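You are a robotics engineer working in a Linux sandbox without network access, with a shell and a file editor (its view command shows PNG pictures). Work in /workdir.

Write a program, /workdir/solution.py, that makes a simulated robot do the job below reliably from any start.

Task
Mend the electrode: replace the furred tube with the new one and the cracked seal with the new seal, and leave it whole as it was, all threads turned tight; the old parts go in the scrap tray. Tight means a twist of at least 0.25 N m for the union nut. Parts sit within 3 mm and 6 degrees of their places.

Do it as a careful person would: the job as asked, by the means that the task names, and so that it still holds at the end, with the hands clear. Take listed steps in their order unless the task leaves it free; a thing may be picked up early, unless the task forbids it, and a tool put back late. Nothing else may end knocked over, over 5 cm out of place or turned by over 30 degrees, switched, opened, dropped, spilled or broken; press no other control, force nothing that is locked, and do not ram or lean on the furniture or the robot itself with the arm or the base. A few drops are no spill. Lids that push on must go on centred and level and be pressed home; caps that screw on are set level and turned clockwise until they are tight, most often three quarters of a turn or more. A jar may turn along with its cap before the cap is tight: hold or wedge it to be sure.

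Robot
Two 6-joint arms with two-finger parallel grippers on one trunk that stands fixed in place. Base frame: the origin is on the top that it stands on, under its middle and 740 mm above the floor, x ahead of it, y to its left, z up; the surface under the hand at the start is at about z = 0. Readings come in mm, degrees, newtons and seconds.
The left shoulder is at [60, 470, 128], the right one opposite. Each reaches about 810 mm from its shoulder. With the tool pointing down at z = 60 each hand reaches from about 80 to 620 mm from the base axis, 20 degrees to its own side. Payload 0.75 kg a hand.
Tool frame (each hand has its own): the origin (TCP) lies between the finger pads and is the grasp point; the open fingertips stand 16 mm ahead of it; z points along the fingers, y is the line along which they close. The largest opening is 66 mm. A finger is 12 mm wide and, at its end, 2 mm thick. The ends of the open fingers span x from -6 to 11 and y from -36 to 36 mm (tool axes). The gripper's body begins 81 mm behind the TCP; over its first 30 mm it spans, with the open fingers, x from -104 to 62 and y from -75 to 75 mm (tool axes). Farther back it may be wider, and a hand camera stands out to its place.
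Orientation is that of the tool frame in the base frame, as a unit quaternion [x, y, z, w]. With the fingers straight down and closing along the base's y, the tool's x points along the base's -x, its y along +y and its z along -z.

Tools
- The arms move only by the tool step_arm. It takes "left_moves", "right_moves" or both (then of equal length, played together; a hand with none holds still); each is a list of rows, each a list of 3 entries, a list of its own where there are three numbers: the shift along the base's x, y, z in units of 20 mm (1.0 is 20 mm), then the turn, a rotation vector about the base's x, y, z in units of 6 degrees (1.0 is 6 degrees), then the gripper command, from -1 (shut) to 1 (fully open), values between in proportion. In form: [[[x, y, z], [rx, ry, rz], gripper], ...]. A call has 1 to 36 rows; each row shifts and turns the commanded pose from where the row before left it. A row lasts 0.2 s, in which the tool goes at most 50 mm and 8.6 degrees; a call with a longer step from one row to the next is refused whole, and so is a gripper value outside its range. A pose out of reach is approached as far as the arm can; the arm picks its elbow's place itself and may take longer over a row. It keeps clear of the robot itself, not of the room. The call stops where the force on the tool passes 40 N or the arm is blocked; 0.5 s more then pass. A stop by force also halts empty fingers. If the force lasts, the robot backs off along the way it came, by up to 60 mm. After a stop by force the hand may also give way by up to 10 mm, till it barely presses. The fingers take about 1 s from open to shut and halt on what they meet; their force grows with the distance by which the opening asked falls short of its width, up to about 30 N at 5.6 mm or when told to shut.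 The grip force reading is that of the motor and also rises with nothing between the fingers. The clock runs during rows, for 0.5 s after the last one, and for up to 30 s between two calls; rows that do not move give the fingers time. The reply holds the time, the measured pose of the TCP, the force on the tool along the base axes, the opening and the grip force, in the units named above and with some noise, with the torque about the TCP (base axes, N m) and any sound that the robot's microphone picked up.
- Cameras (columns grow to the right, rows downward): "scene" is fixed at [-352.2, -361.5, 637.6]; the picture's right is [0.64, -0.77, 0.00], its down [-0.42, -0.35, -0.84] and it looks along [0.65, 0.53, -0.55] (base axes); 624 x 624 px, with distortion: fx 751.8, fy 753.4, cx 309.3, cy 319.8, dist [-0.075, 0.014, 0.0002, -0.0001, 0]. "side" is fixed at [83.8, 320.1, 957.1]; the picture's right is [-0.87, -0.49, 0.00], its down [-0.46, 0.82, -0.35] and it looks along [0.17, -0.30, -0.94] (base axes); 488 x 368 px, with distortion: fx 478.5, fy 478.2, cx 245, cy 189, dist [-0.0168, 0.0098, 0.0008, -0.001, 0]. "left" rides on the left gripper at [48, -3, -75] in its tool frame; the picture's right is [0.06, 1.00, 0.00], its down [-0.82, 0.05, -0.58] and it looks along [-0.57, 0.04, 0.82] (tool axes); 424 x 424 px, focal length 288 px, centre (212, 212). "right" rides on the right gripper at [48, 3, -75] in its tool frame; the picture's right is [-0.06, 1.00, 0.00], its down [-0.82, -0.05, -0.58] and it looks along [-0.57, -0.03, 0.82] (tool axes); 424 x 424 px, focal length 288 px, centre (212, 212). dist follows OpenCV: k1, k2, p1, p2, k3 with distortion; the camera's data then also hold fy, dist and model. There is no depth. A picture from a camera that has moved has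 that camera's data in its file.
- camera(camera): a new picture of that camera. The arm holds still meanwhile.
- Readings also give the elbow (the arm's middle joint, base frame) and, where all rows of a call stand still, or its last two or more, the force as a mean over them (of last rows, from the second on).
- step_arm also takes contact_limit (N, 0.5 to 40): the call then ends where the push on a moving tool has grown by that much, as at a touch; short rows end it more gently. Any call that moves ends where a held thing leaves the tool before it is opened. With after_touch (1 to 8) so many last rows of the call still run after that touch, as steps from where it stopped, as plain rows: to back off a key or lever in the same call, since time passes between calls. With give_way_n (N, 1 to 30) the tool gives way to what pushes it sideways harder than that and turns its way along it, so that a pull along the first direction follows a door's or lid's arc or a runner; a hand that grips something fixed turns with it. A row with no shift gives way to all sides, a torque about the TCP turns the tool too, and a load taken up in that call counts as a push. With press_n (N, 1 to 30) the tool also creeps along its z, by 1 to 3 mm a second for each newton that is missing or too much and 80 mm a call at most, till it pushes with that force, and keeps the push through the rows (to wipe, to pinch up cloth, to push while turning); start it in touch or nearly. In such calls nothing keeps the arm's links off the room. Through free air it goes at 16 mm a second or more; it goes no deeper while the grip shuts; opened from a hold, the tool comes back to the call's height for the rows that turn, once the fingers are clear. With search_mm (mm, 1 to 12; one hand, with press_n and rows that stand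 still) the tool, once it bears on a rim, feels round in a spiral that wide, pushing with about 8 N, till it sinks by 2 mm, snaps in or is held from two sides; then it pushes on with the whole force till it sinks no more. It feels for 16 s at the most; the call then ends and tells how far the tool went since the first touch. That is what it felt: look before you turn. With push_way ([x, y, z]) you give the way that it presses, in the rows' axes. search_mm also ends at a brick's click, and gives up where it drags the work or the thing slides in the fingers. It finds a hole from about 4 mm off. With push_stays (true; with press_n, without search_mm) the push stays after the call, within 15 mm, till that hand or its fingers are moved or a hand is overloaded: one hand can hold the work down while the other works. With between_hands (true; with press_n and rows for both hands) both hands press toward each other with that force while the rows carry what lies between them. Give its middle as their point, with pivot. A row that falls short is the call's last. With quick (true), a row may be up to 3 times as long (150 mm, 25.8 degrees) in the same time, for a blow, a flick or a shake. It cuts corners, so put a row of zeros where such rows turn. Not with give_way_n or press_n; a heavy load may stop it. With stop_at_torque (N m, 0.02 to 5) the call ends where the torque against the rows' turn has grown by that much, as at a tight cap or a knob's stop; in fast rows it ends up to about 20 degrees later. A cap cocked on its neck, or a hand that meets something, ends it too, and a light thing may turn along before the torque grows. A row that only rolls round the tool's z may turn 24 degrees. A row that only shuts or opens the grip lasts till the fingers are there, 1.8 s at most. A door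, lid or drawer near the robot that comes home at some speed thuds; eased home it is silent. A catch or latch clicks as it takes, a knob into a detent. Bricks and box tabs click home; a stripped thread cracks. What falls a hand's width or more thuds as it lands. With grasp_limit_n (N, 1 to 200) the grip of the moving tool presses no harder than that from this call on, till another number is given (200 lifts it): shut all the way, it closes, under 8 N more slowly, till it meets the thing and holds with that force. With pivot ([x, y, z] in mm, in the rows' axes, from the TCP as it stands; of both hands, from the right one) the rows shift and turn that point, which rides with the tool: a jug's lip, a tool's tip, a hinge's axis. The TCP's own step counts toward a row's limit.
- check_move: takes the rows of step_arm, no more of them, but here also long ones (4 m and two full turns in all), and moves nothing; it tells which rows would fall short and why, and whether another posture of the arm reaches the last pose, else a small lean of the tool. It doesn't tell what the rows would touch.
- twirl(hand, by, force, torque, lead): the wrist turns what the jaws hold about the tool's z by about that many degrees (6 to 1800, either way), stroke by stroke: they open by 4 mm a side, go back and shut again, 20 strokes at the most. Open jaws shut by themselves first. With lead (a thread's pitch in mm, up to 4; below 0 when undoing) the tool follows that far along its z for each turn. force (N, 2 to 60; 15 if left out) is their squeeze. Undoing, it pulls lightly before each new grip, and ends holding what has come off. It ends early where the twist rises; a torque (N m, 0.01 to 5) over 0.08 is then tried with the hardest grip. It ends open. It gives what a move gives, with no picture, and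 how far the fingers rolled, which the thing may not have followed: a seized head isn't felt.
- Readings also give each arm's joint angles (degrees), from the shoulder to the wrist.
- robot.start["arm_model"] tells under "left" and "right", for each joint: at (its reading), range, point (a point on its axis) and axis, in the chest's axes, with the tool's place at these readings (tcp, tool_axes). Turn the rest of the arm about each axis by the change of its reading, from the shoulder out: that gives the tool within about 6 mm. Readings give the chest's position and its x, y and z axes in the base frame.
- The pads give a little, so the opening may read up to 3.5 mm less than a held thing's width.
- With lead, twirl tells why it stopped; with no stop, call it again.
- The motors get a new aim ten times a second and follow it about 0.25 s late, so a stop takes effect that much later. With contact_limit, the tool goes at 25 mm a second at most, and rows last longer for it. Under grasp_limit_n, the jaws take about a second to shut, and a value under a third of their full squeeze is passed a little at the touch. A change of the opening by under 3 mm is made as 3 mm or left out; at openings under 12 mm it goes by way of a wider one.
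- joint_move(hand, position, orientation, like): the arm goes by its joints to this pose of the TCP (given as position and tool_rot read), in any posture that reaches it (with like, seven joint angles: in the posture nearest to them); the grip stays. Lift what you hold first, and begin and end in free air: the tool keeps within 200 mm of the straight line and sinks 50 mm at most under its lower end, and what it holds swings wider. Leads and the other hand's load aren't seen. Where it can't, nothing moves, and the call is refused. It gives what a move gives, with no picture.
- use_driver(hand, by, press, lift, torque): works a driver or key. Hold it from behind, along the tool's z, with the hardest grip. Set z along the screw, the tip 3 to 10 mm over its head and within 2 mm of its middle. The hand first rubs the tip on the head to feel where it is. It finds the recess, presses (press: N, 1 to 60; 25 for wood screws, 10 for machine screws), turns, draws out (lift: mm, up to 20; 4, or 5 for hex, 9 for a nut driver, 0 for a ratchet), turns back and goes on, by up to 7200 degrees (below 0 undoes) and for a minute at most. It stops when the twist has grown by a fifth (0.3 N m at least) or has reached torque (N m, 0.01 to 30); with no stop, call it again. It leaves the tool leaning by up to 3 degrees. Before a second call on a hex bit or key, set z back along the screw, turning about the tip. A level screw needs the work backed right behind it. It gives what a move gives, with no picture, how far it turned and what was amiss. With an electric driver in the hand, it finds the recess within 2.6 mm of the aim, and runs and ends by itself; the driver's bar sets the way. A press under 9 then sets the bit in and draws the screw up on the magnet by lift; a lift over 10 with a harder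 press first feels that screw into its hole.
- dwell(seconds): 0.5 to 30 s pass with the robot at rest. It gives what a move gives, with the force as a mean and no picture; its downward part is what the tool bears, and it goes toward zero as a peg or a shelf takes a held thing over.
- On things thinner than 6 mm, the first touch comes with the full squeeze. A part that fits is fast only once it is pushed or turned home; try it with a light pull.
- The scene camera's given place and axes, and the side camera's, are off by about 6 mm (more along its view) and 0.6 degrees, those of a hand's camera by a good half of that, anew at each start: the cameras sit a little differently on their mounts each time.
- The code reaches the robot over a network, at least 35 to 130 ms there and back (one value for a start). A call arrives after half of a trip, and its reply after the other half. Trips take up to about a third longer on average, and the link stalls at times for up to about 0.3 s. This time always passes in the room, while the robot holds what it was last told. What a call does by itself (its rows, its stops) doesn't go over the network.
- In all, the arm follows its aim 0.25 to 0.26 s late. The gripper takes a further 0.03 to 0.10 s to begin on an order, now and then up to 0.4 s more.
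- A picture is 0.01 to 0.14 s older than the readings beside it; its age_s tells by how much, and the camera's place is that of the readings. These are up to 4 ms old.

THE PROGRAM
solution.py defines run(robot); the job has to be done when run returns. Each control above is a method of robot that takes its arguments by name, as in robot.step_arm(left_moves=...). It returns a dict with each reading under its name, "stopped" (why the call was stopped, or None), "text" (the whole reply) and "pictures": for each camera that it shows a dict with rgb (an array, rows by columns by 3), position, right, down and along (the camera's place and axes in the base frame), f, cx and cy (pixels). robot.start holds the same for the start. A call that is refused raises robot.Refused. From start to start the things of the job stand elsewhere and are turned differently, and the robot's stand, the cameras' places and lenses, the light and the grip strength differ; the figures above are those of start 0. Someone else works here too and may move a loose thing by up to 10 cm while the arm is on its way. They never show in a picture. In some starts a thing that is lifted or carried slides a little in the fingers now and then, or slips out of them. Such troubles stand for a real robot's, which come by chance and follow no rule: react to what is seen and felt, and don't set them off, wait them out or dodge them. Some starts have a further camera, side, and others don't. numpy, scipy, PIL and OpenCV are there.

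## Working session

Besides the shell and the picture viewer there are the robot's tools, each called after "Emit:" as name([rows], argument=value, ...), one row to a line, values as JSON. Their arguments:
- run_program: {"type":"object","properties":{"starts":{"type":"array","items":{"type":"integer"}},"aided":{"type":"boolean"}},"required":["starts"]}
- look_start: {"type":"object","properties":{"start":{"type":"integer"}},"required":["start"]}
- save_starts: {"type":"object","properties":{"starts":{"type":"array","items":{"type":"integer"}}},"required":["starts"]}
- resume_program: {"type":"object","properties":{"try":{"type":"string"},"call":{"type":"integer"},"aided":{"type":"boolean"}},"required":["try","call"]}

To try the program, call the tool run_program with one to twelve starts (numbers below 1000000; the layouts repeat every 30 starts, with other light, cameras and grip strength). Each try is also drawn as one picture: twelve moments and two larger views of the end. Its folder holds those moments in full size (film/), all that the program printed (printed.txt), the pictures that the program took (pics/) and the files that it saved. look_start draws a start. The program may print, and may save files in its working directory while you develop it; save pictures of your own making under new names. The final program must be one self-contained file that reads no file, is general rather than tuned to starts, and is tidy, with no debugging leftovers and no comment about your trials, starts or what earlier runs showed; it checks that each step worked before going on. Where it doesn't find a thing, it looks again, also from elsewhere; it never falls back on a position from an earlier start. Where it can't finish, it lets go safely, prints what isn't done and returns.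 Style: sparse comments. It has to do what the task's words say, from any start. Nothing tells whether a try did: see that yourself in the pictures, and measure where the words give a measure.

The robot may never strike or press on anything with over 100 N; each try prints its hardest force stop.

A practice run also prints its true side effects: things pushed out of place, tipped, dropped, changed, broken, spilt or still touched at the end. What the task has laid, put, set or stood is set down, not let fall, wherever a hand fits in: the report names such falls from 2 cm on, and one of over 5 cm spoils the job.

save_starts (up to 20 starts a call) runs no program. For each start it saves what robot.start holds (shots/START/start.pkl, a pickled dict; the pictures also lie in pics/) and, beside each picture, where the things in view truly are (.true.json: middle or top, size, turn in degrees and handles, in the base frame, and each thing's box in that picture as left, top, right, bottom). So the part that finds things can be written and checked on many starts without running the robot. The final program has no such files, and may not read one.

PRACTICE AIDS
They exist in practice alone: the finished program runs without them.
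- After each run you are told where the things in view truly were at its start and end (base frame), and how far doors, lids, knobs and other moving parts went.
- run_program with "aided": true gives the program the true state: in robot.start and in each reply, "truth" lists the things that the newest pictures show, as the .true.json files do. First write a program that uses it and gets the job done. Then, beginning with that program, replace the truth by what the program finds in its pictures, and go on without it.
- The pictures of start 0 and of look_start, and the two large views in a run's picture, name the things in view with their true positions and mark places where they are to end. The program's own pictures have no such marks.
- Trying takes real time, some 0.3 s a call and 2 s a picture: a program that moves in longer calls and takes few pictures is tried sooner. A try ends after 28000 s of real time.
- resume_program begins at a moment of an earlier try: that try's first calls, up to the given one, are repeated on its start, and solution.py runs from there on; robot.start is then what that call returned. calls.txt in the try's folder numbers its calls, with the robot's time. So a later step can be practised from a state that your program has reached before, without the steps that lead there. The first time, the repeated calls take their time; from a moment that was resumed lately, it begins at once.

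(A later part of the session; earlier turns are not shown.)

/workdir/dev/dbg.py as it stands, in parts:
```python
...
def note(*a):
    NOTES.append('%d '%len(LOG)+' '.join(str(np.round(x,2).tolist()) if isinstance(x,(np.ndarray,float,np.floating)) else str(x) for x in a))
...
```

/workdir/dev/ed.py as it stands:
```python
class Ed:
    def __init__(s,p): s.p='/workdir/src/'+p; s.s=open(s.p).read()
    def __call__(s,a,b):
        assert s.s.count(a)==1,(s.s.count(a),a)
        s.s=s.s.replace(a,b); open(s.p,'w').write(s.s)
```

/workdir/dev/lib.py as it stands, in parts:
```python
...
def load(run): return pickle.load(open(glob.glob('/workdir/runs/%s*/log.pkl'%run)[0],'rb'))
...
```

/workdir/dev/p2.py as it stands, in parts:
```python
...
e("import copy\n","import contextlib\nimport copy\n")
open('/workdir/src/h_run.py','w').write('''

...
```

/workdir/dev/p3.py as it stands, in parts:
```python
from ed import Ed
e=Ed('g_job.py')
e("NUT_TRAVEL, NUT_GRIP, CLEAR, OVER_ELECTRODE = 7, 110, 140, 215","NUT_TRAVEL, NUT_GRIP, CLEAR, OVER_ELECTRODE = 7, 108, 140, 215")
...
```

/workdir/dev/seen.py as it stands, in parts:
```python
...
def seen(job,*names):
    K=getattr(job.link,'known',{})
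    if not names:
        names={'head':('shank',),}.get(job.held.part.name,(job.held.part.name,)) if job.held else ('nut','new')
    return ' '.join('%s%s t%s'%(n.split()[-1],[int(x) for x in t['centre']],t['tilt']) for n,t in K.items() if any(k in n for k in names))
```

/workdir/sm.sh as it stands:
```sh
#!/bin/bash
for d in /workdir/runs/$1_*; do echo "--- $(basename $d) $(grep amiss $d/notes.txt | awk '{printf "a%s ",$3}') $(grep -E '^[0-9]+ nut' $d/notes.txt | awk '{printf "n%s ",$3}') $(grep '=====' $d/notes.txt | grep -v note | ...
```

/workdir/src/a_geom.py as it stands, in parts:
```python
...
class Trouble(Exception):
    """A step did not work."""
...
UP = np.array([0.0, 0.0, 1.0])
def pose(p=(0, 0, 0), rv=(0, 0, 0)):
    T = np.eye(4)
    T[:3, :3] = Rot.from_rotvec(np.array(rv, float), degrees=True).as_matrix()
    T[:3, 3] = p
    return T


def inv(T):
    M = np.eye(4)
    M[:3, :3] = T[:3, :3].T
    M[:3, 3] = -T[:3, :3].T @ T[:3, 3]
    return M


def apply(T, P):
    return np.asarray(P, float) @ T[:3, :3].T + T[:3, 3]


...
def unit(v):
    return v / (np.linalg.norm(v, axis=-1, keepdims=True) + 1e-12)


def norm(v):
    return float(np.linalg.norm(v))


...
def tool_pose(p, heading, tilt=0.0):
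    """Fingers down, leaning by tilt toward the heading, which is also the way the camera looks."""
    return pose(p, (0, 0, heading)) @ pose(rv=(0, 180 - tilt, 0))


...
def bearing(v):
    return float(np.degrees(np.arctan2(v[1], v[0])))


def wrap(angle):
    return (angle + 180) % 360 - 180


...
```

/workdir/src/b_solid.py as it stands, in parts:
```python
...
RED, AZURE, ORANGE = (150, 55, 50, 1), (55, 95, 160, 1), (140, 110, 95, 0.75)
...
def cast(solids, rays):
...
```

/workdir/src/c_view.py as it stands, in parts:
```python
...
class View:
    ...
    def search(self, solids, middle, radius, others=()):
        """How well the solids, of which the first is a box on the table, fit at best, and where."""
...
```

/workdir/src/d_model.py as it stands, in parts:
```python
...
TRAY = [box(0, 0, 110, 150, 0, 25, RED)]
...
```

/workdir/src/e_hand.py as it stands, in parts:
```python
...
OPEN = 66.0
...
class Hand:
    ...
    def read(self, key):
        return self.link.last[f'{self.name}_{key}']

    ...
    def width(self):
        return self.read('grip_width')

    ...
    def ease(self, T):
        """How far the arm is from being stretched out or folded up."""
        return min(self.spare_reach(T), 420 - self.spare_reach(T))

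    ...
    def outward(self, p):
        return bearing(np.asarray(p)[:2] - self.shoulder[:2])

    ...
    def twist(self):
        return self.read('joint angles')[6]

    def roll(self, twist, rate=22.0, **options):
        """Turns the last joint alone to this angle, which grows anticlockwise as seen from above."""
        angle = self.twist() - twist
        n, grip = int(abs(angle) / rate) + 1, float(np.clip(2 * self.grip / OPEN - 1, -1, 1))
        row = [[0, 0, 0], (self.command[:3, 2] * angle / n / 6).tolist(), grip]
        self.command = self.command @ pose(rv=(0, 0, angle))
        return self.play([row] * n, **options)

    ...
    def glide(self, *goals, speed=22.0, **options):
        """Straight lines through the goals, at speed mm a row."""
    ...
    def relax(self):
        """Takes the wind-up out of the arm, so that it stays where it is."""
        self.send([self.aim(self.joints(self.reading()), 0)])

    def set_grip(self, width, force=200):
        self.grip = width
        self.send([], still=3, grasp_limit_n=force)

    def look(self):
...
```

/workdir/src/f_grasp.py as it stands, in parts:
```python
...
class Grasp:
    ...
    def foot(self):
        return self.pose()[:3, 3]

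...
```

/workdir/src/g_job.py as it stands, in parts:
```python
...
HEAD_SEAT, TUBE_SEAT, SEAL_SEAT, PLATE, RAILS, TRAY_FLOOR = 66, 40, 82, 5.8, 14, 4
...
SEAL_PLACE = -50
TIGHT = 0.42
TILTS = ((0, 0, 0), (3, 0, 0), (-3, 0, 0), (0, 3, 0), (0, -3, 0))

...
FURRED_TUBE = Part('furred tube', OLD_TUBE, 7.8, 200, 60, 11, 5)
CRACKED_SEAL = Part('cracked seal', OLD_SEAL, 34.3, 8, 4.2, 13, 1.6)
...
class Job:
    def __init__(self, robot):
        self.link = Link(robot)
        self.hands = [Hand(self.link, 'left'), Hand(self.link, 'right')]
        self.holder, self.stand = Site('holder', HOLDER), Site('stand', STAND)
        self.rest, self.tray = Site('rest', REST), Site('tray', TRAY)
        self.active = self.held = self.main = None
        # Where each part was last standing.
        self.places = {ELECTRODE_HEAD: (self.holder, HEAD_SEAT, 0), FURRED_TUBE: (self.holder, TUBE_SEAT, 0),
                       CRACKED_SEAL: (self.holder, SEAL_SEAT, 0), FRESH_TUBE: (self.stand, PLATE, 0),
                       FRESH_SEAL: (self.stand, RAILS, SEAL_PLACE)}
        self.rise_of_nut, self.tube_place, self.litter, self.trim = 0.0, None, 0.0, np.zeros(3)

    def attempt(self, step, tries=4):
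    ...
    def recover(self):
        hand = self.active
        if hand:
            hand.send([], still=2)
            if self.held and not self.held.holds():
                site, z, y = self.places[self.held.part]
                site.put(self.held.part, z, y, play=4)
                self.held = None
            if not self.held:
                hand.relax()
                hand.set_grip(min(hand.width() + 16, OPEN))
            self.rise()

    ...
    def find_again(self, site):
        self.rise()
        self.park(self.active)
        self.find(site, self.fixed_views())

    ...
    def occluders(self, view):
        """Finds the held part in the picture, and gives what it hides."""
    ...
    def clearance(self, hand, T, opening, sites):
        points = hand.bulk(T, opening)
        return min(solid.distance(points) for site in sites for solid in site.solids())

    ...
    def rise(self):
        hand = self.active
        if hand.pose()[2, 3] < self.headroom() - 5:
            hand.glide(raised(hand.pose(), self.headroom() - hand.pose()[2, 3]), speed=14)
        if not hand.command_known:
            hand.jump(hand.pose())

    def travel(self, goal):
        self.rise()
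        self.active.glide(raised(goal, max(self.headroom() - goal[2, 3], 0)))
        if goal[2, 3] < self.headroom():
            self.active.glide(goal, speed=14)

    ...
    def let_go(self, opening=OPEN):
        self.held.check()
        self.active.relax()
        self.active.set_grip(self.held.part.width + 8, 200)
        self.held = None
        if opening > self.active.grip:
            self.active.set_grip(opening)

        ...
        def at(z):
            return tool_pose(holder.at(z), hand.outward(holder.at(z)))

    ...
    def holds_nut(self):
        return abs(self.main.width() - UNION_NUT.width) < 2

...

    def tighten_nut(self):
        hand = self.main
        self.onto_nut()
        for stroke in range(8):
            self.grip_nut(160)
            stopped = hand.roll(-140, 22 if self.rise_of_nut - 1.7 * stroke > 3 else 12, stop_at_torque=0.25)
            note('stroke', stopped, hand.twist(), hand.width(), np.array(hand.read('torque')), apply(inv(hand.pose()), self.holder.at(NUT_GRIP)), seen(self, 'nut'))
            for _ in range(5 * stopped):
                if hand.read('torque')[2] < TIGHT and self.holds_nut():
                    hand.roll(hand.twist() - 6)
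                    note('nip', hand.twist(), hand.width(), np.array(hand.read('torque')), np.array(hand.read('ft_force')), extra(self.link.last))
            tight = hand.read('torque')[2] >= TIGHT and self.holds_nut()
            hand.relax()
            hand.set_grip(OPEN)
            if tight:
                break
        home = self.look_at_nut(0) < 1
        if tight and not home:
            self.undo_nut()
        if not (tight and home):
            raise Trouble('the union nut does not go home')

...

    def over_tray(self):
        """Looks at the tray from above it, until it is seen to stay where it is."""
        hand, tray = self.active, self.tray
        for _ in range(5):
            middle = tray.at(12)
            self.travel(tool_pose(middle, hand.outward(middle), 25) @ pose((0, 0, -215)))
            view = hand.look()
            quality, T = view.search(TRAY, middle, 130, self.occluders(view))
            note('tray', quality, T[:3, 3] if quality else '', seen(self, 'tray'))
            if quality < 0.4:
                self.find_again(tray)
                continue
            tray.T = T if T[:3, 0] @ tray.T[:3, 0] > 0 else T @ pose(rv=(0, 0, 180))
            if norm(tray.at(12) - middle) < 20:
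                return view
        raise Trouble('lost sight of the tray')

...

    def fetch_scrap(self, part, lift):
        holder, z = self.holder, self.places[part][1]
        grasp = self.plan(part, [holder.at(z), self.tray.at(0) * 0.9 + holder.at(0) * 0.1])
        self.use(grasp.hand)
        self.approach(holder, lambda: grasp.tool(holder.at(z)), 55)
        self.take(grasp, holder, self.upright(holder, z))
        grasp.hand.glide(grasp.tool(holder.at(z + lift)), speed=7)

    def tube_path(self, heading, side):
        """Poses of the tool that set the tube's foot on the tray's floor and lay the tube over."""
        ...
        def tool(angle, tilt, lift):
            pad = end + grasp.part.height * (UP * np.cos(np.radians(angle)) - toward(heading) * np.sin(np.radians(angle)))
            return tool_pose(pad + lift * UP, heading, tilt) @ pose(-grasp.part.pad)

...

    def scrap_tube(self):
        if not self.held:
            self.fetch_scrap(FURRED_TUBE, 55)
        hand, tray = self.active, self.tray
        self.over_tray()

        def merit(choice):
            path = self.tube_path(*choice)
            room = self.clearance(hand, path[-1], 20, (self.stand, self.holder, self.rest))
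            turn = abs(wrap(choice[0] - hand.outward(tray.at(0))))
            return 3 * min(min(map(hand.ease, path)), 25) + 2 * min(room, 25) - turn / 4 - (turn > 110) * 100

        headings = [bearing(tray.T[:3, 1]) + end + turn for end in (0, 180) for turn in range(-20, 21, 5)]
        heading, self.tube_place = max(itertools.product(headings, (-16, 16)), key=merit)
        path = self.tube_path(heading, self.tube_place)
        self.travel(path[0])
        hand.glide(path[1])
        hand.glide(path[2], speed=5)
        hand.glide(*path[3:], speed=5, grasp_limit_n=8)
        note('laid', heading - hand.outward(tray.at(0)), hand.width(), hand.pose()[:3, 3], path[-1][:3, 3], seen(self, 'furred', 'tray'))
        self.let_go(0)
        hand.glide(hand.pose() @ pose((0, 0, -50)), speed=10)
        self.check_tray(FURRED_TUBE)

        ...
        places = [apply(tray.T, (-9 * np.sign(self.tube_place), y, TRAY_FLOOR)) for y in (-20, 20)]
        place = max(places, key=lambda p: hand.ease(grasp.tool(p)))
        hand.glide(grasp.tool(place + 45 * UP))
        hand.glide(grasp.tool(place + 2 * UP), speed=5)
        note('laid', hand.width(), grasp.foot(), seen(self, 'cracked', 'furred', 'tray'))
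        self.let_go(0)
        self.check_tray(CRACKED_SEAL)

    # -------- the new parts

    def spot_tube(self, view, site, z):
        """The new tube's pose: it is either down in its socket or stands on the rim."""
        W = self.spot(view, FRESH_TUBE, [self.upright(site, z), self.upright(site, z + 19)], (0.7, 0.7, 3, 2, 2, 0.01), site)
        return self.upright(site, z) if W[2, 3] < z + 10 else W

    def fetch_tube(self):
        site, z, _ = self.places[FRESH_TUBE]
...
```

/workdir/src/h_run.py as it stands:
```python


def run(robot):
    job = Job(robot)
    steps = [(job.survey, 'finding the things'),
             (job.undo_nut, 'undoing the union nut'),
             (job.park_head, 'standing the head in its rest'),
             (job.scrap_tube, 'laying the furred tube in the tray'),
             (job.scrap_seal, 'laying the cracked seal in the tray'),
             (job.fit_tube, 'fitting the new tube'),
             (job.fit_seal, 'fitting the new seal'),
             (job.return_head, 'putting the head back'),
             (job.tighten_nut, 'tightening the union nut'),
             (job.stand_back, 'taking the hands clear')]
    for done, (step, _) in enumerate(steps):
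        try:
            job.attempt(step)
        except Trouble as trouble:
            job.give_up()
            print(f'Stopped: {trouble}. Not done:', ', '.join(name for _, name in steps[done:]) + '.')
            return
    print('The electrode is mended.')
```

Emit:
run_program(starts=[110,111,112,113,114,115,116,117,118,119,120,121], aided=true)

```text
start 110: the program ran to its end; ended at 262 s after 183 calls; force stops 0; side effects: none; picture: runs/029_start110/film.png
truly, at the start (base frame, mm): new tube middle [140.0, -12.0, 49.0], turned -90.0 degrees; new seal middle [140.0, -62.0, 17.0], turned -90.0 degrees; electrode shank middle [160.0, 150.0, 113.0], turned -90.0 degrees; spatter guard middle [160.0, 150.0, 122.0], turned -90.0 degrees; union nut middle [160.0, 150.0, 91.0], turned -90.0 degrees; electrode tip middle [160.0, 150.0, 162.0], turned -90.0 degrees; scrap tray top [270.0, -50.0, 4.0], turned -90.0 degrees; electrode holder middle [160.0, 150.0, 43.0], turned -90.0 degrees; leaflet middle [502.0, 93.0, 133.0], turned -101.0 degrees
truly, at the end (base frame, mm): new tube middle [140.0, -12.0, 49.0], turned -90.0 degrees; new seal middle [140.0, -62.0, 17.0], turned -90.0 degrees; electrode shank middle [250.0, 381.0, 53.0], turned -44.0 degrees; spatter guard middle [250.0, 381.0, 62.0], turned 100.0 degrees; union nut middle [250.0, 381.0, 31.0], turned 102.0 degrees; electrode tip middle [250.0, 381.0, 102.0], turned -44.0 degrees; furred tube middle [268.0, -56.0, 8.0], turned -156.0 degrees; cracked seal middle [251.0, -39.0, 21.0], turned -66.0 degrees; scrap tray top [271.0, -56.0, 4.0], turned -89.0 degrees; electrode holder middle [160.0, 150.0, 43.0], turned -90.0 degrees; leaflet middle [502.0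, 93.0, 133.0], turned -101.0 degrees; scrap tray middle [271.0, -56.0, 13.0], turned -89.0 degrees
Stopped: the cracked seal is not in the fingers. Not done: laying the cracked seal in the tray, fitting the new tube, fitting the new seal, putting the head back, tightening the union nut, taking the hands clear.

start 111: the program ran to its end; ended at 416 s after 306 calls; force stops 0; side effects: none; picture: runs/029_start111/film.png
truly, at the start (base frame, mm): new tube middle [190.0, -112.0, 49.0], turned -90.0 degrees; new seal middle [196.0, -161.0, 17.0], turned -93.0 degrees; electrode shank middle [210.0, 50.0, 113.0], turned -90.0 degrees; spatter guard middle [210.0, 50.0, 122.0], turned -90.0 degrees; union nut middle [210.0, 50.0, 91.0], turned -90.0 degrees; electrode tip middle [210.0, 50.0, 162.0], turned -90.0 degrees; scrap tray top [320.0, -150.0, 4.0], turned -90.0 degrees; electrode holder middle [210.0, 50.0, 43.0], turned -90.0 degrees; scrap tray middle [320.0, -150.0, 13.0], turned -90.0 degrees; leaflet middle [544.0, 85.0, 133.0], turned -79.0 degrees
truly, at the end (base frame, mm): new tube middle [210.0, 50.0, 83.0], turned -88.0 degrees; new seal middle [210.0, 50.0, 85.0], turned -98.0 degrees; electrode shank middle [210.0, 50.0, 113.0], turned -90.0 degrees; spatter guard middle [210.0, 49.0, 121.0], turned -136.0 degrees; union nut middle [210.0, 50.0, 90.0], turned -135.0 degrees; electrode tip middle [210.0, 50.0, 162.0], turned -90.0 degrees; furred tube middle [310.0, -164.0, 8.0], turned -26.0 degrees; cracked seal middle [334.0, -134.0, 12.0], turned -114.0 degrees; scrap tray top [325.0, -144.0, 4.0], turned -90.0 degrees; scrap tray middle [325.0, -144.0, 13.0], turned -90.0 degrees; electrode holder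 middle [210.0, 50.0, 43.0], turned -91.0 degrees; leaflet middle [544.0, 85.0, 133.0], turned -79.0 degrees
The electrode is mended.

start 112: the program ran to its end; ended at 438 s after 326 calls; force stops 0; side effects: none; picture: runs/029_start112/film.png
truly, at the start (base frame, mm): new tube middle [240.0, -62.0, 49.0], turned -90.0 degrees; new seal middle [240.0, -112.0, 17.0], turned -90.0 degrees; electrode shank middle [260.0, 100.0, 113.0], turned -90.0 degrees; spatter guard middle [260.0, 100.0, 122.0], turned -90.0 degrees; union nut middle [260.0, 100.0, 91.0], turned -90.0 degrees; electrode tip middle [260.0, 100.0, 162.0], turned -90.0 degrees; scrap tray top [370.0, -100.0, 4.0], turned -90.0 degrees; electrode holder middle [260.0, 100.0, 43.0], turned -90.0 degrees; scrap tray middle [370.0, -100.0, 13.0], turned -90.0 degrees; leaflet middle [534.0, 219.0, 133.0], turned -104.0 degrees
truly, at the end (base frame, mm): new tube middle [260.0, 100.0, 83.0], turned -80.0 degrees; new seal middle [260.0, 100.0, 85.0], turned -64.0 degrees; electrode shank middle [260.0, 100.0, 113.0], turned -93.0 degrees; spatter guard middle [260.0, 101.0, 121.0], turned -129.0 degrees; union nut middle [260.0, 100.0, 90.0], turned -129.0 degrees; electrode tip middle [260.0, 100.0, 162.0], turned -93.0 degrees; furred tube middle [340.0, -100.0, 9.0], turned -20.0 degrees; cracked seal middle [384.0, -72.0, 7.0], turned -86.0 degrees; scrap tray top [370.0, -97.0, 4.0], turned -90.0 degrees; electrode holder middle [260.0, 100.0, 43.0], turned -90.0 degrees; leaflet middle [534.0, 219.0, 133.0], turned -104.0 degrees; scrap tray middle [370.0, -97.0, 13.0], turned -90.0 degrees
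The electrode is mended.

start 113: the program ran to its end; ended at 423 s after 315 calls; force stops 0; side effects: none; picture: runs/029_start113/film.png
truly, at the start (base frame, mm): new tube middle [140.0, -112.0, 49.0], turned -90.0 degrees; new seal middle [140.0, -162.0, 17.0], turned -90.0 degrees; electrode shank middle [160.0, 50.0, 113.0], turned -90.0 degrees; spatter guard middle [160.0, 50.0, 122.0], turned -90.0 degrees; union nut middle [160.0, 50.0, 91.0], turned -90.0 degrees; electrode tip middle [160.0, 50.0, 162.0], turned -90.0 degrees; scrap tray top [270.0, -150.0, 4.0], turned -90.0 degrees; leaflet middle [391.0, 204.0, 133.0], turned -100.0 degrees; electrode holder middle [160.0, 50.0, 43.0], turned -90.0 degrees; scrap tray middle [270.0, -150.0, 13.0], turned -90.0 degrees
truly, at the end (base frame, mm): new tube middle [160.0, 50.0, 83.0], turned -87.0 degrees; new seal middle [160.0, 51.0, 85.0], turned -88.0 degrees; electrode shank middle [160.0, 50.0, 113.0], turned -91.0 degrees; spatter guard middle [160.0, 50.0, 121.0], turned -144.0 degrees; union nut middle [160.0, 50.0, 90.0], turned -140.0 degrees; electrode tip middle [160.0, 50.0, 162.0], turned -91.0 degrees; furred tube middle [295.0, -158.0, 9.0], turned -20.0 degrees; cracked seal middle [271.0, -132.0, 7.0], turned -112.0 degrees; scrap tray top [275.0, -142.0, 4.0], turned -90.0 degrees; leaflet middle [391.0, 204.0, 133.0], turned -100.0 degrees; scrap tray middle [275.0, -142.0, 13.0], turned -90.0 degrees; electrode holder middle [160.0, 50.0, 43.0], turned -90.0 degrees
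The electrode is mended.

start 114: the program ran to its end; ended at 467 s after 337 calls; force stops 0; side effects: none; picture: runs/029_start114/film.png
truly, at the start (base frame, mm): new tube middle [140.0, -162.0, 49.0], turned -90.0 degrees; new seal middle [140.0, -212.0, 17.0], turned -90.0 degrees; electrode shank middle [160.0, 0.0, 113.0], turned -90.0 degrees; spatter guard middle [160.0, 0.0, 122.0], turned -90.0 degrees; union nut middle [160.0, 0.0, 91.0], turned -90.0 degrees; electrode tip middle [160.0, 0.0, 162.0], turned -90.0 degrees; scrap tray top [152.0, -301.0, 4.0], turned 180.0 degrees; scrap tray middle [152.0, -301.0, 13.0], turned 180.0 degrees
truly, at the end (base frame, mm): new tube middle [160.0, 0.0, 83.0], turned -89.0 degrees; new seal middle [160.0, 0.0, 85.0], turned -91.0 degrees; electrode shank middle [160.0, 0.0, 113.0], turned -94.0 degrees; spatter guard middle [160.0, 0.0, 121.0], turned -147.0 degrees; union nut middle [160.0, 0.0, 90.0], turned -148.0 degrees; electrode tip middle [160.0, 0.0, 162.0], turned -94.0 degrees; furred tube middle [139.0, -280.0, 8.0], turned -100.0 degrees; cracked seal middle [170.0, -308.0, 7.0], turned -112.0 degrees; scrap tray top [155.0, -301.0, 4.0], turned 180.0 degrees; scrap tray middle [155.0, -301.0, 13.0], turned 180.0 degrees; leaflet middle [494.0, 56.0, 133.0], turned -88.0 degrees; electrode holder middle [160.0, 0.0, 43.0], turned -90.0 degrees
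The electrode is mended.

start 115: the program ran to its end; ended at 415 s after 316 calls; force stops 0; side effects: none; picture: runs/029_start115/film.png
truly, at the start (base frame, mm): new tube middle [140.0, -112.0, 49.0], turned -90.0 degrees; new seal middle [140.0, -162.0, 17.0], turned -90.0 degrees; electrode shank middle [160.0, 50.0, 113.0], turned -90.0 degrees; spatter guard middle [160.0, 50.0, 122.0], turned -90.0 degrees; union nut middle [160.0, 50.0, 91.0], turned -90.0 degrees; electrode tip middle [160.0, 50.0, 162.0], turned -90.0 degrees; scrap tray top [270.0, -150.0, 4.0], turned -90.0 degrees; leaflet middle [427.0, 207.0, 133.0], turned -78.0 degrees; electrode holder middle [160.0, 50.0, 43.0], turned -90.0 degrees; scrap tray middle [270.0, -150.0, 13.0], turned -90.0 degrees
truly, at the end (base frame, mm): new tube middle [160.0, 50.0, 83.0], turned -87.0 degrees; new seal middle [160.0, 50.0, 85.0], turned -100.0 degrees; electrode shank middle [160.0, 50.0, 113.0], turned -86.0 degrees; spatter guard middle [160.0, 50.0, 121.0], turned -129.0 degrees; union nut middle [160.0, 50.0, 90.0], turned -129.0 degrees; electrode tip middle [160.0, 50.0, 162.0], turned -86.0 degrees; furred tube middle [262.0, -156.0, 9.0], turned -21.0 degrees; cracked seal middle [287.0, -133.0, 12.0], turned -112.0 degrees; scrap tray top [273.0, -145.0, 4.0], turned -90.0 degrees; leaflet middle [427.0, 207.0, 133.0], turned -78.0 degrees; scrap tray middle [273.0, -145.0, 13.0], turned -90.0 degrees; electrode holder middle [160.0, 50.0, 43.0], turned -90.0 degrees
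The electrode is mended.

start 116: the program ran to its end; ended at 460 s after 341 calls; force stops 0; side effects: none; picture: runs/029_start116/film.png
truly, at the start (base frame, mm): new tube middle [190.0, -62.0, 49.0], turned -90.0 degrees; new seal middle [190.0, -112.0, 17.0], turned -90.0 degrees; electrode shank middle [210.0, 100.0, 113.0], turned -90.0 degrees; spatter guard middle [210.0, 100.0, 122.0], turned -90.0 degrees; union nut middle [210.0, 100.0, 91.0], turned -90.0 degrees; electrode tip middle [210.0, 100.0, 162.0], turned -90.0 degrees; scrap tray top [320.0, -100.0, 4.0], turned -90.0 degrees; scrap tray middle [320.0, -100.0, 13.0], turned -90.0 degrees; electrode holder middle [210.0, 100.0, 43.0], turned -90.0 degrees; leaflet middle [560.0, 16.0, 133.0], turned -84.0 degrees
truly, at the end (base frame, mm): new tube middle [210.0, 100.0, 83.0], turned -82.0 degrees; new seal middle [210.0, 100.0, 85.0], turned -85.0 degrees; electrode shank middle [210.0, 100.0, 113.0], turned -91.0 degrees; spatter guard middle [210.0, 100.0, 121.0], turned -135.0 degrees; union nut middle [210.0, 100.0, 90.0], turned -135.0 degrees; electrode tip middle [210.0, 100.0, 162.0], turned -91.0 degrees; furred tube middle [297.0, -97.0, 8.0], turned -22.0 degrees; cracked seal middle [337.0, -73.0, 7.0], turned -86.0 degrees; scrap tray top [325.0, -96.0, 4.0], turned -91.0 degrees; electrode holder middle [210.0, 100.0, 43.0], turned -91.0 degrees; scrap tray middle [325.0, -96.0, 13.0], turned -91.0 degrees
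The electrode is mended.

start 117: the program ran to its end; ended at 456 s after 330 calls; force stops 0; side effects: none; picture: runs/029_start117/film.png
truly, at the start (base frame, mm): new tube middle [190.0, -62.0, 49.0], turned -90.0 degrees; new seal middle [190.0, -112.0, 17.0], turned -90.0 degrees; electrode shank middle [210.0, 100.0, 113.0], turned -90.0 degrees; spatter guard middle [210.0, 100.0, 122.0], turned -90.0 degrees; union nut middle [210.0, 100.0, 91.0], turned -90.0 degrees; electrode tip middle [210.0, 100.0, 162.0], turned -90.0 degrees; scrap tray top [320.0, -100.0, 4.0], turned -90.0 degrees; electrode holder middle [210.0, 100.0, 43.0], turned -90.0 degrees; leaflet middle [512.0, 257.0, 133.0], turned -78.0 degrees
truly, at the end (base frame, mm): new tube middle [210.0, 100.0, 83.0], turned -85.0 degrees; new seal middle [210.0, 100.0, 85.0], turned -39.0 degrees; electrode shank middle [210.0, 100.0, 113.0], turned -90.0 degrees; spatter guard middle [210.0, 100.0, 121.0], turned -133.0 degrees; union nut middle [210.0, 100.0, 90.0], turned -133.0 degrees; electrode tip middle [210.0, 100.0, 162.0], turned -90.0 degrees; furred tube middle [299.0, -97.0, 9.0], turned -16.0 degrees; cracked seal middle [333.0, -114.0, 7.0], turned -113.0 degrees; scrap tray top [325.0, -94.0, 4.0], turned -91.0 degrees; leaflet middle [512.0, 257.0, 133.0], turned -78.0 degrees; electrode holder middle [210.0, 100.0, 43.0], turned -91.0 degrees; scrap tray middle [325.0, -94.0, 13.0], turned -91.0 degrees
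The electrode is mended.

start 118: the program ran to its end; ended at 439 s after 318 calls; force stops 0; side effects: none; picture: runs/029_start118/film.png
truly, at the start (base frame, mm): new tube middle [240.0, -112.0, 49.0], turned -90.0 degrees; new seal middle [240.0, -162.0, 17.0], turned -90.0 degrees; electrode shank middle [260.0, 50.0, 113.0], turned -90.0 degrees; spatter guard middle [260.0, 50.0, 122.0], turned -90.0 degrees; union nut middle [260.0, 50.0, 91.0], turned -90.0 degrees; electrode tip middle [260.0, 50.0, 162.0], turned -90.0 degrees; scrap tray top [370.0, -150.0, 4.0], turned -90.0 degrees; electrode holder middle [260.0, 50.0, 43.0], turned -90.0 degrees; scrap tray middle [370.0, -150.0, 13.0], turned -90.0 degrees; leaflet middle [517.0, 192.0, 133.0], turned -83.0 degrees
truly, at the end (base frame, mm): new tube middle [261.0, 50.0, 83.0], turned -84.0 degrees; new seal middle [261.0, 50.0, 85.0], turned -51.0 degrees; electrode shank middle [260.0, 50.0, 113.0], turned -90.0 degrees; spatter guard middle [260.0, 50.0, 121.0], turned -134.0 degrees; union nut middle [260.0, 50.0, 90.0], turned -134.0 degrees; electrode tip middle [260.0, 50.0, 162.0], turned -90.0 degrees; furred tube middle [348.0, -157.0, 8.0], turned -22.0 degrees; cracked seal middle [375.0, -165.0, 7.0], turned -116.0 degrees; scrap tray top [372.0, -142.0, 4.0], turned -90.0 degrees; leaflet middle [517.0, 192.0, 133.0], turned -83.0 degrees; scrap tray middle [372.0, -142.0, 13.0], turned -90.0 degrees; electrode holder middle [260.0, 50.0, 43.0], turned -89.0 degrees
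The electrode is mended.

start 119: the program ran to its end; ended at 432 s after 321 calls; force stops 0; side effects: none; picture: runs/029_start119/film.png
truly, at the start (base frame, mm): new tube middle [190.0, -112.0, 49.0], turned -90.0 degrees; new seal middle [187.0, -161.0, 17.0], turned -87.0 degrees; electrode shank middle [210.0, 50.0, 113.0], turned -90.0 degrees; spatter guard middle [210.0, 50.0, 122.0], turned -90.0 degrees; union nut middle [210.0, 50.0, 91.0], turned -90.0 degrees; electrode tip middle [210.0, 50.0, 162.0], turned -90.0 degrees; scrap tray top [320.0, -150.0, 4.0], turned -90.0 degrees; electrode holder middle [210.0, 50.0, 43.0], turned -90.0 degrees; leaflet middle [481.0, 159.0, 133.0], turned -93.0 degrees; scrap tray middle [320.0, -150.0, 13.0], turned -90.0 degrees
truly, at the end (base frame, mm): new tube middle [210.0, 50.0, 83.0], turned -90.0 degrees; new seal middle [211.0, 50.0, 85.0], turned -68.0 degrees; electrode shank middle [210.0, 50.0, 113.0], turned -89.0 degrees; spatter guard middle [210.0, 50.0, 121.0], turned -172.0 degrees; union nut middle [210.0, 50.0, 90.0], turned -168.0 degrees; electrode tip middle [210.0, 50.0, 162.0], turned -89.0 degrees; furred tube middle [308.0, -155.0, 8.0], turned -23.0 degrees; cracked seal middle [334.0, -132.0, 12.0], turned -112.0 degrees; scrap tray top [324.0, -145.0, 4.0], turned -90.0 degrees; leaflet middle [481.0, 159.0, 133.0], turned -93.0 degrees; scrap tray middle [324.0, -145.0, 13.0], turned -90.0 degrees; electrode holder middle [210.0, 50.0, 43.0], turned -91.0 degrees
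The electrode is mended.

start 120: the program ran to its end; ended at 423 s after 320 calls; force stops 0; side effects: none; picture: runs/029_start120/film.png
truly, at the start (base frame, mm): new tube middle [190.0, -62.0, 49.0], turned -90.0 degrees; new seal middle [190.0, -112.0, 17.0], turned -90.0 degrees; electrode shank middle [210.0, 100.0, 113.0], turned -90.0 degrees; spatter guard middle [210.0, 100.0, 122.0], turned -90.0 degrees; union nut middle [210.0, 100.0, 91.0], turned -90.0 degrees; electrode tip middle [210.0, 100.0, 162.0], turned -90.0 degrees; scrap tray top [320.0, -100.0, 4.0], turned -90.0 degrees; scrap tray middle [320.0, -100.0, 13.0], turned -90.0 degrees; electrode holder middle [210.0, 100.0, 43.0], turned -90.0 degrees; leaflet middle [540.0, 79.0, 133.0], turned -103.0 degrees
truly, at the end (base frame, mm): new tube middle [210.0, 100.0, 83.0], turned -82.0 degrees; new seal middle [211.0, 100.0, 85.0], turned -56.0 degrees; electrode shank middle [210.0, 101.0, 113.0], turned -91.0 degrees; spatter guard middle [210.0, 100.0, 121.0], turned -133.0 degrees; union nut middle [210.0, 100.0, 90.0], turned -133.0 degrees; electrode tip middle [210.0, 101.0, 162.0], turned -91.0 degrees; furred tube middle [347.0, -99.0, 9.0], turned 17.0 degrees; cracked seal middle [311.0, -88.0, 7.0], turned -88.0 degrees; scrap tray top [325.0, -106.0, 4.0], turned -90.0 degrees; electrode holder middle [210.0, 100.0, 43.0], turned -90.0 degrees; scrap tray middle [325.0, -106.0, 13.0], turned -90.0 degrees; leaflet middle [540.0, 79.0, 133.0], turned -103.0 degrees
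The electrode is mended.

start 121: the program ran to its end; ended at 411 s after 312 calls; force stops 0; side effects: none; picture: runs/029_start121/film.png
truly, at the start (base frame, mm): new tube middle [140.0, -12.0, 49.0], turned -90.0 degrees; new seal middle [147.0, -51.0, 14.0], turned -93.0 degrees; electrode shank middle [160.0, 150.0, 113.0], turned -90.0 degrees; spatter guard middle [160.0, 150.0, 122.0], turned -90.0 degrees; union nut middle [160.0, 150.0, 91.0], turned -90.0 degrees; electrode tip middle [160.0, 150.0, 162.0], turned -90.0 degrees; scrap tray top [270.0, -50.0, 4.0], turned -90.0 degrees; leaflet middle [483.0, 190.0, 133.0], turned -89.0 degrees; electrode holder middle [160.0, 150.0, 43.0], turned -90.0 degrees
truly, at the end (base frame, mm): new tube middle [160.0, 150.0, 83.0], turned -88.0 degrees; new seal middle [161.0, 150.0, 85.0], turned -71.0 degrees; electrode shank middle [160.0, 150.0, 113.0], turned -88.0 degrees; spatter guard middle [160.0, 150.0, 121.0], turned -132.0 degrees; union nut middle [160.0, 150.0, 90.0], turned -132.0 degrees; electrode tip middle [160.0, 150.0, 162.0], turned -88.0 degrees; furred tube middle [281.0, -49.0, 8.0], turned 21.0 degrees; cracked seal middle [262.0, -34.0, 12.0], turned -80.0 degrees; scrap tray top [271.0, -55.0, 4.0], turned -90.0 degrees; leaflet middle [483.0, 190.0, 133.0], turned -89.0 degrees; electrode holder middle [160.0, 150.0, 43.0], turned -91.0 degrees; scrap tray middle [271.0, -55.0, 13.0], turned -90.0 degrees
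The electrode is mended.
```

```bash
cd /workdir && ./sm.sh 029; grep -v '^ ' runs/029_start110/notes.txt | awk '/===== scrap_tube/{f=1} f' | grep -vE 'sight' | cut -c1-200 | head -24; grep -hE 'stroke True|nip' runs/029_start119/notes.txt runs/029_start11[1-4]/notes.txt| cut -c1-120
```

```text
--- 029_start110  n6.9 n6.56  scrap_seal
135 STOP step_arm stopped in row 1 (left hand): the held thing left the tool; the commanded pose is now the measured one
135 RETRY stopped in row 1 (left hand): the held thing left the tool; the commanded pose is now the measured one tube[140, -12, 49
150 RETRY the cracked seal is not in the fingers tube[140, -12, 49] t0 seal[140, -62, 17] t0 shank[250, 381, 53] t0 guard[250, 381
164 RETRY the cracked seal is not in the fingers tube[140, -12, 49] t0 seal[140, -62, 17] t0 shank[250, 381, 53] t0 guard[250, 381
178 RETRY the cracked seal is not in the fingers tube[140, -12, 49] t0 seal[140, -62, 17] t0 shank[250, 381, 53] t0 guard[250, 381
--- 029_start111 a0.23  n6.8 n6.78 n6.73 n0.0  stand_back
--- 029_start112 a0.6  n6.87 n6.87 n6.97 n-0.23  stand_back
--- 029_start113 a0.54  n7.07 n6.96 n6.84 n0.0  stand_back
--- 029_start114 a0.7  n7.01 n6.92 n6.49 n-0.17  stand_back
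237 STOP step_arm stopped in row 5 (left hand): the held thing left the tool; the commanded pose is now the measured one
237 MOVED union nut [249.0, 231.0, 51.0] -> [251.0, 233.0, 31.0] 0 hands [247.5, 225.4, 168.7] [266.7, -329.5, 319.3]
237 RETRY stopped in row 5 (left hand): the held thing left the tool; the commanded pose is now the measured one tube[160, 0, 83] 
--- 029_start115 a0.72  n7.05 n6.93 n6.97 n-0.03  stand_back
--- 029_start116 a0.27  n6.83 n6.89 n6.77 n-0.07  stand_back
--- 029_start117 a2.24 a0.65  n6.98 n7.19 n6.91 n-0.02  stand_back
--- 029_start118 a0.78  n6.78 n6.96 n6.91 n-0.16  stand_back
--- 029_start119 a0.6  n6.56 n6.8 n6.77 n0.38  stand_back
--- 029_start120 a0.99  n6.95 n6.29 n6.82 n-0.25  stand_back
--- 029_start121 a0.72  n6.97 n6.72 n6.77 n-0.11  stand_back
91 ===== scrap_tube 142.9
99 took furred tube 7.9 13.3 [-1.25, 1.11, 0.01, 0.22, 0.02, 0.14] tube[140, -12, 49] t0 seal[140, -62, 17] t0 nut[250, 381, 31] t0
105 tray 0.8 [234.16, -64.57, 0.0] tray[270, -50, 13] t0
108 tray 0.8 [235.22, -68.99, 0.0] tray[270, -50, 13] t0
113 laid 339.53 7.9 [253.7, -54.07, 30.06] [251.89, -52.24, 27.78] tray[272, -57, 13] t0 tube[265, -56, 11] t87
120 tray 0.83 [236.59, -75.17, 0.0] tray[272, -56, 13] t0
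120 litter 806.0 0.0 0.9399999976158142 0.03 tray[272, -56, 13] t0 tube[265, -55, 9] t90 seal[159, 150, 85] t0
120 ===== scrap_seal 183.0
128 took cracked seal 33.8 8.9 [-1.83, 1.32, -0.17, 0.14, -0.02, 0.14] tube[140, -12, 49] t0 seal[140, -62, 17] t0 nut[250, 381, 31] t0
132 tray 0.76 [235.13, -74.01, 0.0] tray[272, -56, 13] t0
134 laid 34.2 [229.13, -55.19, 6.99] tray[272, -56, 13] t0 tube[266, -56, 8] t90 seal[255, -37, 13] t15
135 STOP step_arm stopped in row 1 (left hand): the held thing left the tool; the commanded pose is now the measured one
135 RETRY stopped in row 1 (left hand): the held thing left the tool; the commanded pose is now the measured one tube[140, -12, 49] t0 seal[140, -62, 17] t0 shank[250, 381, 53] t0 guard[250, 381, 62] 
150 took cracked seal 23.6 6.3 [-3.78, 0.46, -1.53, 0.03, 0.53, 0.38] tube[140, -12, 49] t0 seal[140, -62, 17] t0 nut[250, 381, 31] t0
150 RETRY the cracked seal is not in the fingers tube[140, -12, 49] t0 seal[140, -62, 17] t0 shank[250, 381, 53] t0 guard[250, 381, 62] t0 nut[250, 381, 31] t0 tip[250, 381, 102] t0 holder[160, 150, 4
164 took cracked seal 24.6 8.4 [-2.97, 1.55, -1.36, -0.41, 0.73, 0.33] tube[140, -12, 49] t0 seal[140, -62, 17] t0 nut[250, 381, 31] t0
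164 RETRY the cracked seal is not in the fingers tube[140, -12, 49] t0 seal[140, -62, 17] t0 shank[250, 381, 53] t0 guard[250, 381, 62] t0 nut[250, 381, 31] t0 tip[250, 381, 102] t0 holder[159, 150, 4
178 took cracked seal 24.6 7.7 [-1.58, 0.94, -0.7, -0.23, 0.25, 0.23] tube[140, -12, 49] t0 seal[140, -62, 17] t0 nut[250, 381, 31] t0
178 RETRY the cracked seal is not in the fingers tube[140, -12, 49] t0 seal[140, -62, 17] t0 shank[250, 381, 53] t0 guard[250, 381, 62] t0 nut[250, 381, 31] t0 tip[250, 381, 102] t0 holder[160, 150, 4
310 stroke True 41.0 46.9 [-0.09, 0.23, -0.28] [-0.42, -0.32, 0.29] nut[210, 50, 91] t0
311 nip 37.7 46.8 [0.31, 0.03, 0.23] [0.7, -2.0, 2.4] []
312 nip 32.1 46.8 [0.33, 0.08, 0.32] [2.1, -6.4, 4.0] []
313 nip 26.3 46.8 [0.04, 0.1, 0.55] [-1.1, -0.6, 0.7] []
297 stroke True 78.8 47.3 [-0.14, -0.09, -0.21] [1.74, -0.49, 0.58] nut[210, 51, 91] t1
298 nip 76.6 46.7 [0.27, -0.05, 0.68] [1.4, -6.4, 1.1] []
317 stroke True 81.3 46.8 [0.0, -0.06, -0.33] [3.82, -1.08, 0.37] nut[259, 101, 91] t1
318 nip 78.6 46.8 [0.37, 0.04, 0.42] [-1.0, -0.4, -0.2] []
306 stroke True 83.5 46.8 [0.28, 0.15, -0.47] [2.83, -0.92, -0.87] nut[160, 51, 91] t0
307 nip 81.4 46.8 [0.38, -0.06, 0.61] [0.1, -2.9, 0.3] []
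327 stroke True 79.9 46.9 [-0.32, 0.09, -0.51] [0.25, -0.97, -0.85] nut[160, 0, 90] t0
328 nip 77.4 46.7 [-0.31, -0.08, 0.32] [-1.7, 2.7, -0.1] []
329 nip 73.2 47.1 [-0.17, -0.16, 0.82] [-1.5, -6.0, 3.9] []
```

```bash
cd /workdir/dev && cat > t_tq.py <<'E'
from lib import *
np.set_printoptions(precision=2,suppress=True,linewidth=250)
X=[]
for run in sorted(os.path.basename(d) for p in sys.argv[1:] for d in glob.glob('/workdir/runs/%s_*'%p)):
    log=load(run); cmd=None; s=''
    for i,(n,kw,r) in enumerate(log):
        if n!='step_arm': continue
        h='left' if 'left_moves' in kw else 'right'; rows=kw[h+'_moves']; tw=r[h+'_joint angles'][6]
        nut=[t for t in r.get('truth',[]) if t['name']=='union nut' and 'centre' in t]
        ang=[v for k,v in nut[0].items() if 'turn' in k or 'yaw' in k] if nut else ''
        if r['stopped'] and 'torque' in r['stopped']: cmd=tw; s+=' | stop %.1f %s T%.2f:'%(tw,ang,r[h+'_torque'][2]); continue
        if cmd is not None and len(rows)==1 and abs(norm(rows[0][1])-1)<0.01:
            cmd-=6; X.append((tw-cmd,r[h+'_torque'][2],r[h+'_grip_width'])); s+=' (e%.1f T%.2f %s)'%(tw-cmd,r[h+'_torque'][2],ang)
        else: cmd=None
    if run>'029': print(run[4:],s)
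X=np.array(X); X=X[X[:,2]>45]; p=np.polyfit(X[:,0],X[:,1],1); print(len(X),p,(X[:,1]-np.polyval(p,X[:,0])).std(),X[:,0].min(),X[:,0].max())
E
python t_tq.py 027 028 029; python - <<'E'
import pickle
log=pickle.load(open('/workdir/runs/029_start111/log.pkl','rb'))
print(log[298][2]['text']); print(log[299][2]['text'][-900:])
E
```

```text
start110 
start111  | stop 78.8 [-133.0] T-0.21: (e3.8 T0.68 [-136.0])
start112  | stop 81.3 [-128.0] T-0.33: (e3.3 T0.42 [-130.0])
start113  | stop 83.5 [-139.0] T-0.47: (e3.9 T0.61 [-141.0])
start114  | stop 79.9 [-146.0] T-0.51: (e3.5 T0.32 [-149.0]) (e5.3 T0.82 [-149.0])
start115  | stop 68.8 [-128.0] T-0.46: (e4.2 T0.48 [-130.0])
start116  | stop 75.4 [-133.0] T-0.28: (e3.3 T0.41 [-136.0]) (e3.1 T0.39 [-136.0]) (e1.9 T0.13 [-136.0]) (e3.0 T0.52 [-136.0])
start117  | stop 83.2 [-130.0] T-0.20: (e3.2 T0.50 [-133.0])
start118  | stop 78.5 [-134.0] T-0.27: (e3.5 T0.44 [-136.0])
start119  | stop 41.0 [-159.0] T-0.28: (e2.7 T0.23 [-161.0]) (e3.1 T0.32 [-165.0]) (e3.3 T0.55 [-169.0])
start120  | stop 80.4 [-132.0] T-0.17: (e3.8 T0.61 [-134.0])
start121  | stop 77.3 [-124.0] T-0.24: (e2.4 T0.19 [-124.0]) (e2.9 T0.30 [-129.0]) (e3.2 T0.54 [-133.0])
45 [ 0.17 -0.14] 0.10418636981809072 1.8999999999999915 5.5
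clock: 405.8
left_position: [213.4, 56.7, 108.3]
left_tool_rot: [-0.065, 0.998, 0.006, -0.008]
left_ft_force: [1.4, -6.4, 1.1]
left_torque: [0.27, -0.05, 0.68]
left_grip_width: 46.7
left_grasp_force: 30.4
left_joint angles: [69.3, 19.4, 0.0, 86.7, 0.8, 74.9, 76.6]
left_elbow: [115.0, 323.9, 391.0]
right_position: [254.3, -342.8, 322.9]
right_tool_rot: [-0.345, 0.938, -0.02, 0.022]
right_ft_force: [-0.1, 0.6, 0.1]
right_torque: [-0.01, -0.02, -0.01]
right_grip_width: 65.8
right_grasp_force: 0.1
right_joint angles: [35.8, -22.4, 0.0, 94.1, -3.1, 106.5, -5.5]
right_elbow: [11.9, -505.2, 428.0]
left joints allow a turn about the tool's z of: [240.0, -100.0]
chest position: [0.0, -0.1, 128.0]
chest axes: [[1.0, 0.0, 0.0], [0.0, 1.0, 0.0], [0.0, 0.0, 1.0]]
clock: 406.5
left_position: [213.4, 56.7, 108.3]
left_tool_rot: [-0.069, 0.998, 0.006, -0.009]
left_ft_force: [1.2, -1.5, -8.8]
left_torque: [-0.07, -0.03, -0.06]
left_grip_width: 46.7
left_grasp_force: 30.4
left_joint angles: [69.3, 19.4, 0.0, 86.7, 0.8, 74.9, 77.1]
left_elbow: [115.0, 323.9, 391.0]
right_position: [254.4, -342.8, 322.9]
right_tool_rot: [-0.345, 0.938, -0.02, 0.022]
right_ft_force: [1.4, -0.2, 0.2]
right_torque: [-0.02, -0.02, -0.01]
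right_grip_width: 65.8
right_grasp_force: 0.0
right_joint angles: [35.8, -22.4, 0.0, 94.1, -3.1, 106.5, -5.5]
right_elbow: [11.9, -505.2, 428.0]
left joints allow a turn about the tool's z of: [250.0, -90.0]
chest position: [0.0, -0.1, 128.0]
chest axes: [[1.0, 0.0, -0.0001], [0.0, 1.0, 0.0], [0.0001, 0.0, 1.0]]
```

```bash
cd /workdir/dev && cat > p4.py <<'E'
from ed import Ed
e=Ed('g_job.py')
e("TIGHT = 0.42\n","# The twist (N m) aimed at, and the least that will do, with room for the wrist's friction.\nFIRM, TIGHT = 0.5, 0.36\n")
a=e.s.index("            for _ in range(5 * stopped):"); b=e.s.index("            hand.relax()\n            hand.set_grip(OPEN)\n            if tight:")
e(e.s[a:b],"            tight = stopped and self.nip() >= TIGHT\n")
e("""    def tighten_nut(self):
""","""    def nip(self):
        \"\"\"Turns the nut on in small steps; gives the highest twist that was read, as a mean over two steps.\"\"\"
        hand, twists, best = self.main, [0.0], 0.0
        while len(twists) < 8 and best < FIRM and hand.twist() > -165:
            hand.roll(hand.twist() - 5)
            note('nip', hand.twist(), hand.width(), np.array(hand.read('torque')), seen(self, 'nut'))
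            if not self.holds_nut():
                break
            twists.append(hand.read('torque')[2])
            best = max(best, np.mean(twists[-2:]))
        return best

    def tighten_nut(self):
""")
e("""        self.rise_of_nut, self.tube_place, self.litter, self.trim = 0.0, None, 0.0, np.zeros(3)
""","""        self.rise_of_nut, self.trim = 0.0, np.zeros(3)
        # Points of the tray's floor that scrap covers, and the scrap that was let go there but not seen.
        self.litter, self.unseen = np.zeros((0, 3)), []
""")
a=e.s.index("    def over_tray(self):"); b=e.s.index("    def fetch_scrap(")
e(e.s[a:b],'''    def over_tray(self, tilt=25):
        """Looks at the tray from above it, until it is seen to stay where it is."""
        hand, tray = self.active, self.tray
        for _ in range(5):
            middle = tray.at(12)
            self.travel(tool_pose(middle, hand.outward(middle), tilt) @ pose((0, 0, -215)))
            view = hand.look()
            quality, T = view.search(TRAY, middle, 130, self.occluders(view))
            note('tray', quality, T[:3, 3] if quality else '', seen(self, 'tray'))
            if quality < 0.4:
                self.find_again(tray)
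                continue
            tray.T = T if T[:3, 0] @ tray.T[:3, 0] > 0 else T @ pose(rv=(0, 0, 180))
            if norm(tray.at(12) - middle) < 20:
                return view
        raise Trouble('lost sight of the tray')

    def tray_tones(self, view):
        """How red the tray's floor looks; nan where it is hidden."""
        places = apply(self.tray.T, TRAY_GRID)
        hidden = cast(self.occluders(view), unit(apply(inv(view.T), places)))[2] >= 0
        return np.where(hidden, np.nan, view.tones(RED, places[None])[0])

    def into_tray(self, path):
        """Takes the tool to the path's first pose, and makes sure that the tray is still under it."""
        self.travel(path[0])
        tones = self.tray_tones(self.active.look())
        note('stays', (tones < 0.3).sum(), np.isfinite(tones).sum())
        if (tones < 0.3).sum() > len(self.litter) + 0.2 * np.isfinite(tones).sum() + 300:
            raise Trouble('the tray does not stay in its place')
        self.places[self.held.part] = self.tray, TRAY_FLOOR, 0

    def check_tray(self, part):
        """Looks whether more of the tray's floor is covered than before."""
        self.rise()
        self.active.set_grip(OPEN)
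        for tilt in (25, 35, 15):
            tones = self.tray_tones(self.over_tray(tilt))
            litter = TRAY_GRID[tones < 0.55 * np.nanmedian(tones)]
            note('litter', len(litter), len(self.litter), np.nanmedian(tones), np.isnan(tones).mean(), seen(self, 'tray', 'furred', 'cracked'))
            if len(litter) > len(self.litter) + 120:
                self.litter = litter
                return
        self.unseen.append(part.name)

''')
e("TILTS = (","TRAY_GRID = np.array(list(itertools.product(range(-46, 47), range(-66, 67), (9.0,))))\nTILTS = (")
a=e.s.index("    def scrap_tube(self):"); b=e.s.index("    # -------- the new parts")
e(e.s[a:b],'''    def lay_tube(self):
        hand, tray = self.active, self.tray

        def merit(choice):
            path = self.tube_path(*choice)
            room = self.clearance(hand, path[-1], 20, (self.stand, self.holder, self.rest))
            turn = abs(wrap(choice[0] - hand.outward(tray.at(0))))
            return 3 * min(min(map(hand.ease, path)), 25) + 2 * min(room, 25) - turn / 4 - (turn > 110) * 100

        headings = [bearing(tray.T[:3, 1]) + end + turn for end in (0, 180) for turn in range(-20, 21, 5)]
        path = self.tube_path(*max(itertools.product(headings, (-16, 16)), key=merit))
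        self.into_tray(path)
        hand.glide(path[1])
        hand.glide(path[2], speed=5)
        hand.glide(*path[3:], speed=5, grasp_limit_n=8)
        note('laid', hand.width(), hand.pose()[:3, 3], path[-1][:3, 3], seen(self, 'furred', 'tray'))
        self.let_go(0)
        hand.glide(hand.pose() @ pose((0, 0, -50)), speed=10)

    def lay_seal(self):
        grasp, hand, litter = self.held, self.active, apply(self.tray.T, self.litter)

        def merit(place):
            room = np.percentile(np.linalg.norm(litter - place, axis=1), 2) if len(litter) else 0
            return min(room, 32) + min(hand.ease(grasp.tool(place)), 20) - norm(place - self.tray.at(0)) / 6

        place = max(apply(self.tray.T, list(itertools.product(range(-18, 19, 6), range(-36, 37, 6), (TRAY_FLOOR,)))), key=merit)
        self.into_tray([grasp.tool(place + 90 * UP)])
        hand.glide(grasp.tool(place + 45 * UP))
        hand.glide(grasp.tool(place + 2 * UP), speed=5)
        note('laid', hand.width(), apply(inv(self.tray.T), place), merit(place), grasp.foot(), seen(self, 'cracked', 'furred', 'tray'))
        self.let_go(0)

    def scrap(self, part, lift, lay):
        if not self.held and self.places[part][0] is self.holder:
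            self.fetch_scrap(part, lift)
        if self.held:
            self.over_tray()
            lay()
        self.check_tray(part)

    def scrap_tube(self):
        self.scrap(FURRED_TUBE, 55, self.lay_tube)

    def scrap_seal(self):
        self.scrap(CRACKED_SEAL, 18, self.lay_seal)

''')
e("def into_tray(self, path):\n        \"\"\"Takes the tool to the path's first pose,","def into_tray(self, goal):\n        \"\"\"Takes the tool to the goal,")
e("self.travel(path[0])\n        tones","self.travel(goal)\n        tones")
e("self.into_tray(path)","self.into_tray(path[0])")
e("self.into_tray([grasp.tool(place + 90 * UP)])","self.into_tray(grasp.tool(place + 90 * UP))")
e=Ed('h_run.py')
e("""    print('The electrode is mended.')
""","""    print('The electrode is mended.', *(f'The {name} was let go in the tray, but not seen there.' for name in job.unseen))
""")
E
python p4.py && cd .. && sed -n '/def tighten_nut/,/^    # -------- the head/p' src/g_job.py; python - <<'E'
import cv2,numpy as np
img=np.zeros((400,400,3),np.float32)
print(cv2.remap(img,np.zeros((1,12369),np.float32),np.zeros((1,12369),np.float32),1).shape)
E
```

```text
    def tighten_nut(self):
        hand = self.main
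        self.onto_nut()
        for stroke in range(8):
            self.grip_nut(160)
            stopped = hand.roll(-140, 22 if self.rise_of_nut - 1.7 * stroke > 3 else 12, stop_at_torque=0.25)
            note('stroke', stopped, hand.twist(), hand.width(), np.array(hand.read('torque')), apply(inv(hand.pose()), self.holder.at(NUT_GRIP)), seen(self, 'nut'))
            tight = stopped and self.nip() >= TIGHT
            hand.relax()
            hand.set_grip(OPEN)
            if tight:
                break
        home = self.look_at_nut(0) < 1
        if tight and not home:
            self.undo_nut()
        if not (tight and home):
            raise Trouble('the union nut does not go home')

    # -------- the head
(1, 12369, 3)
```

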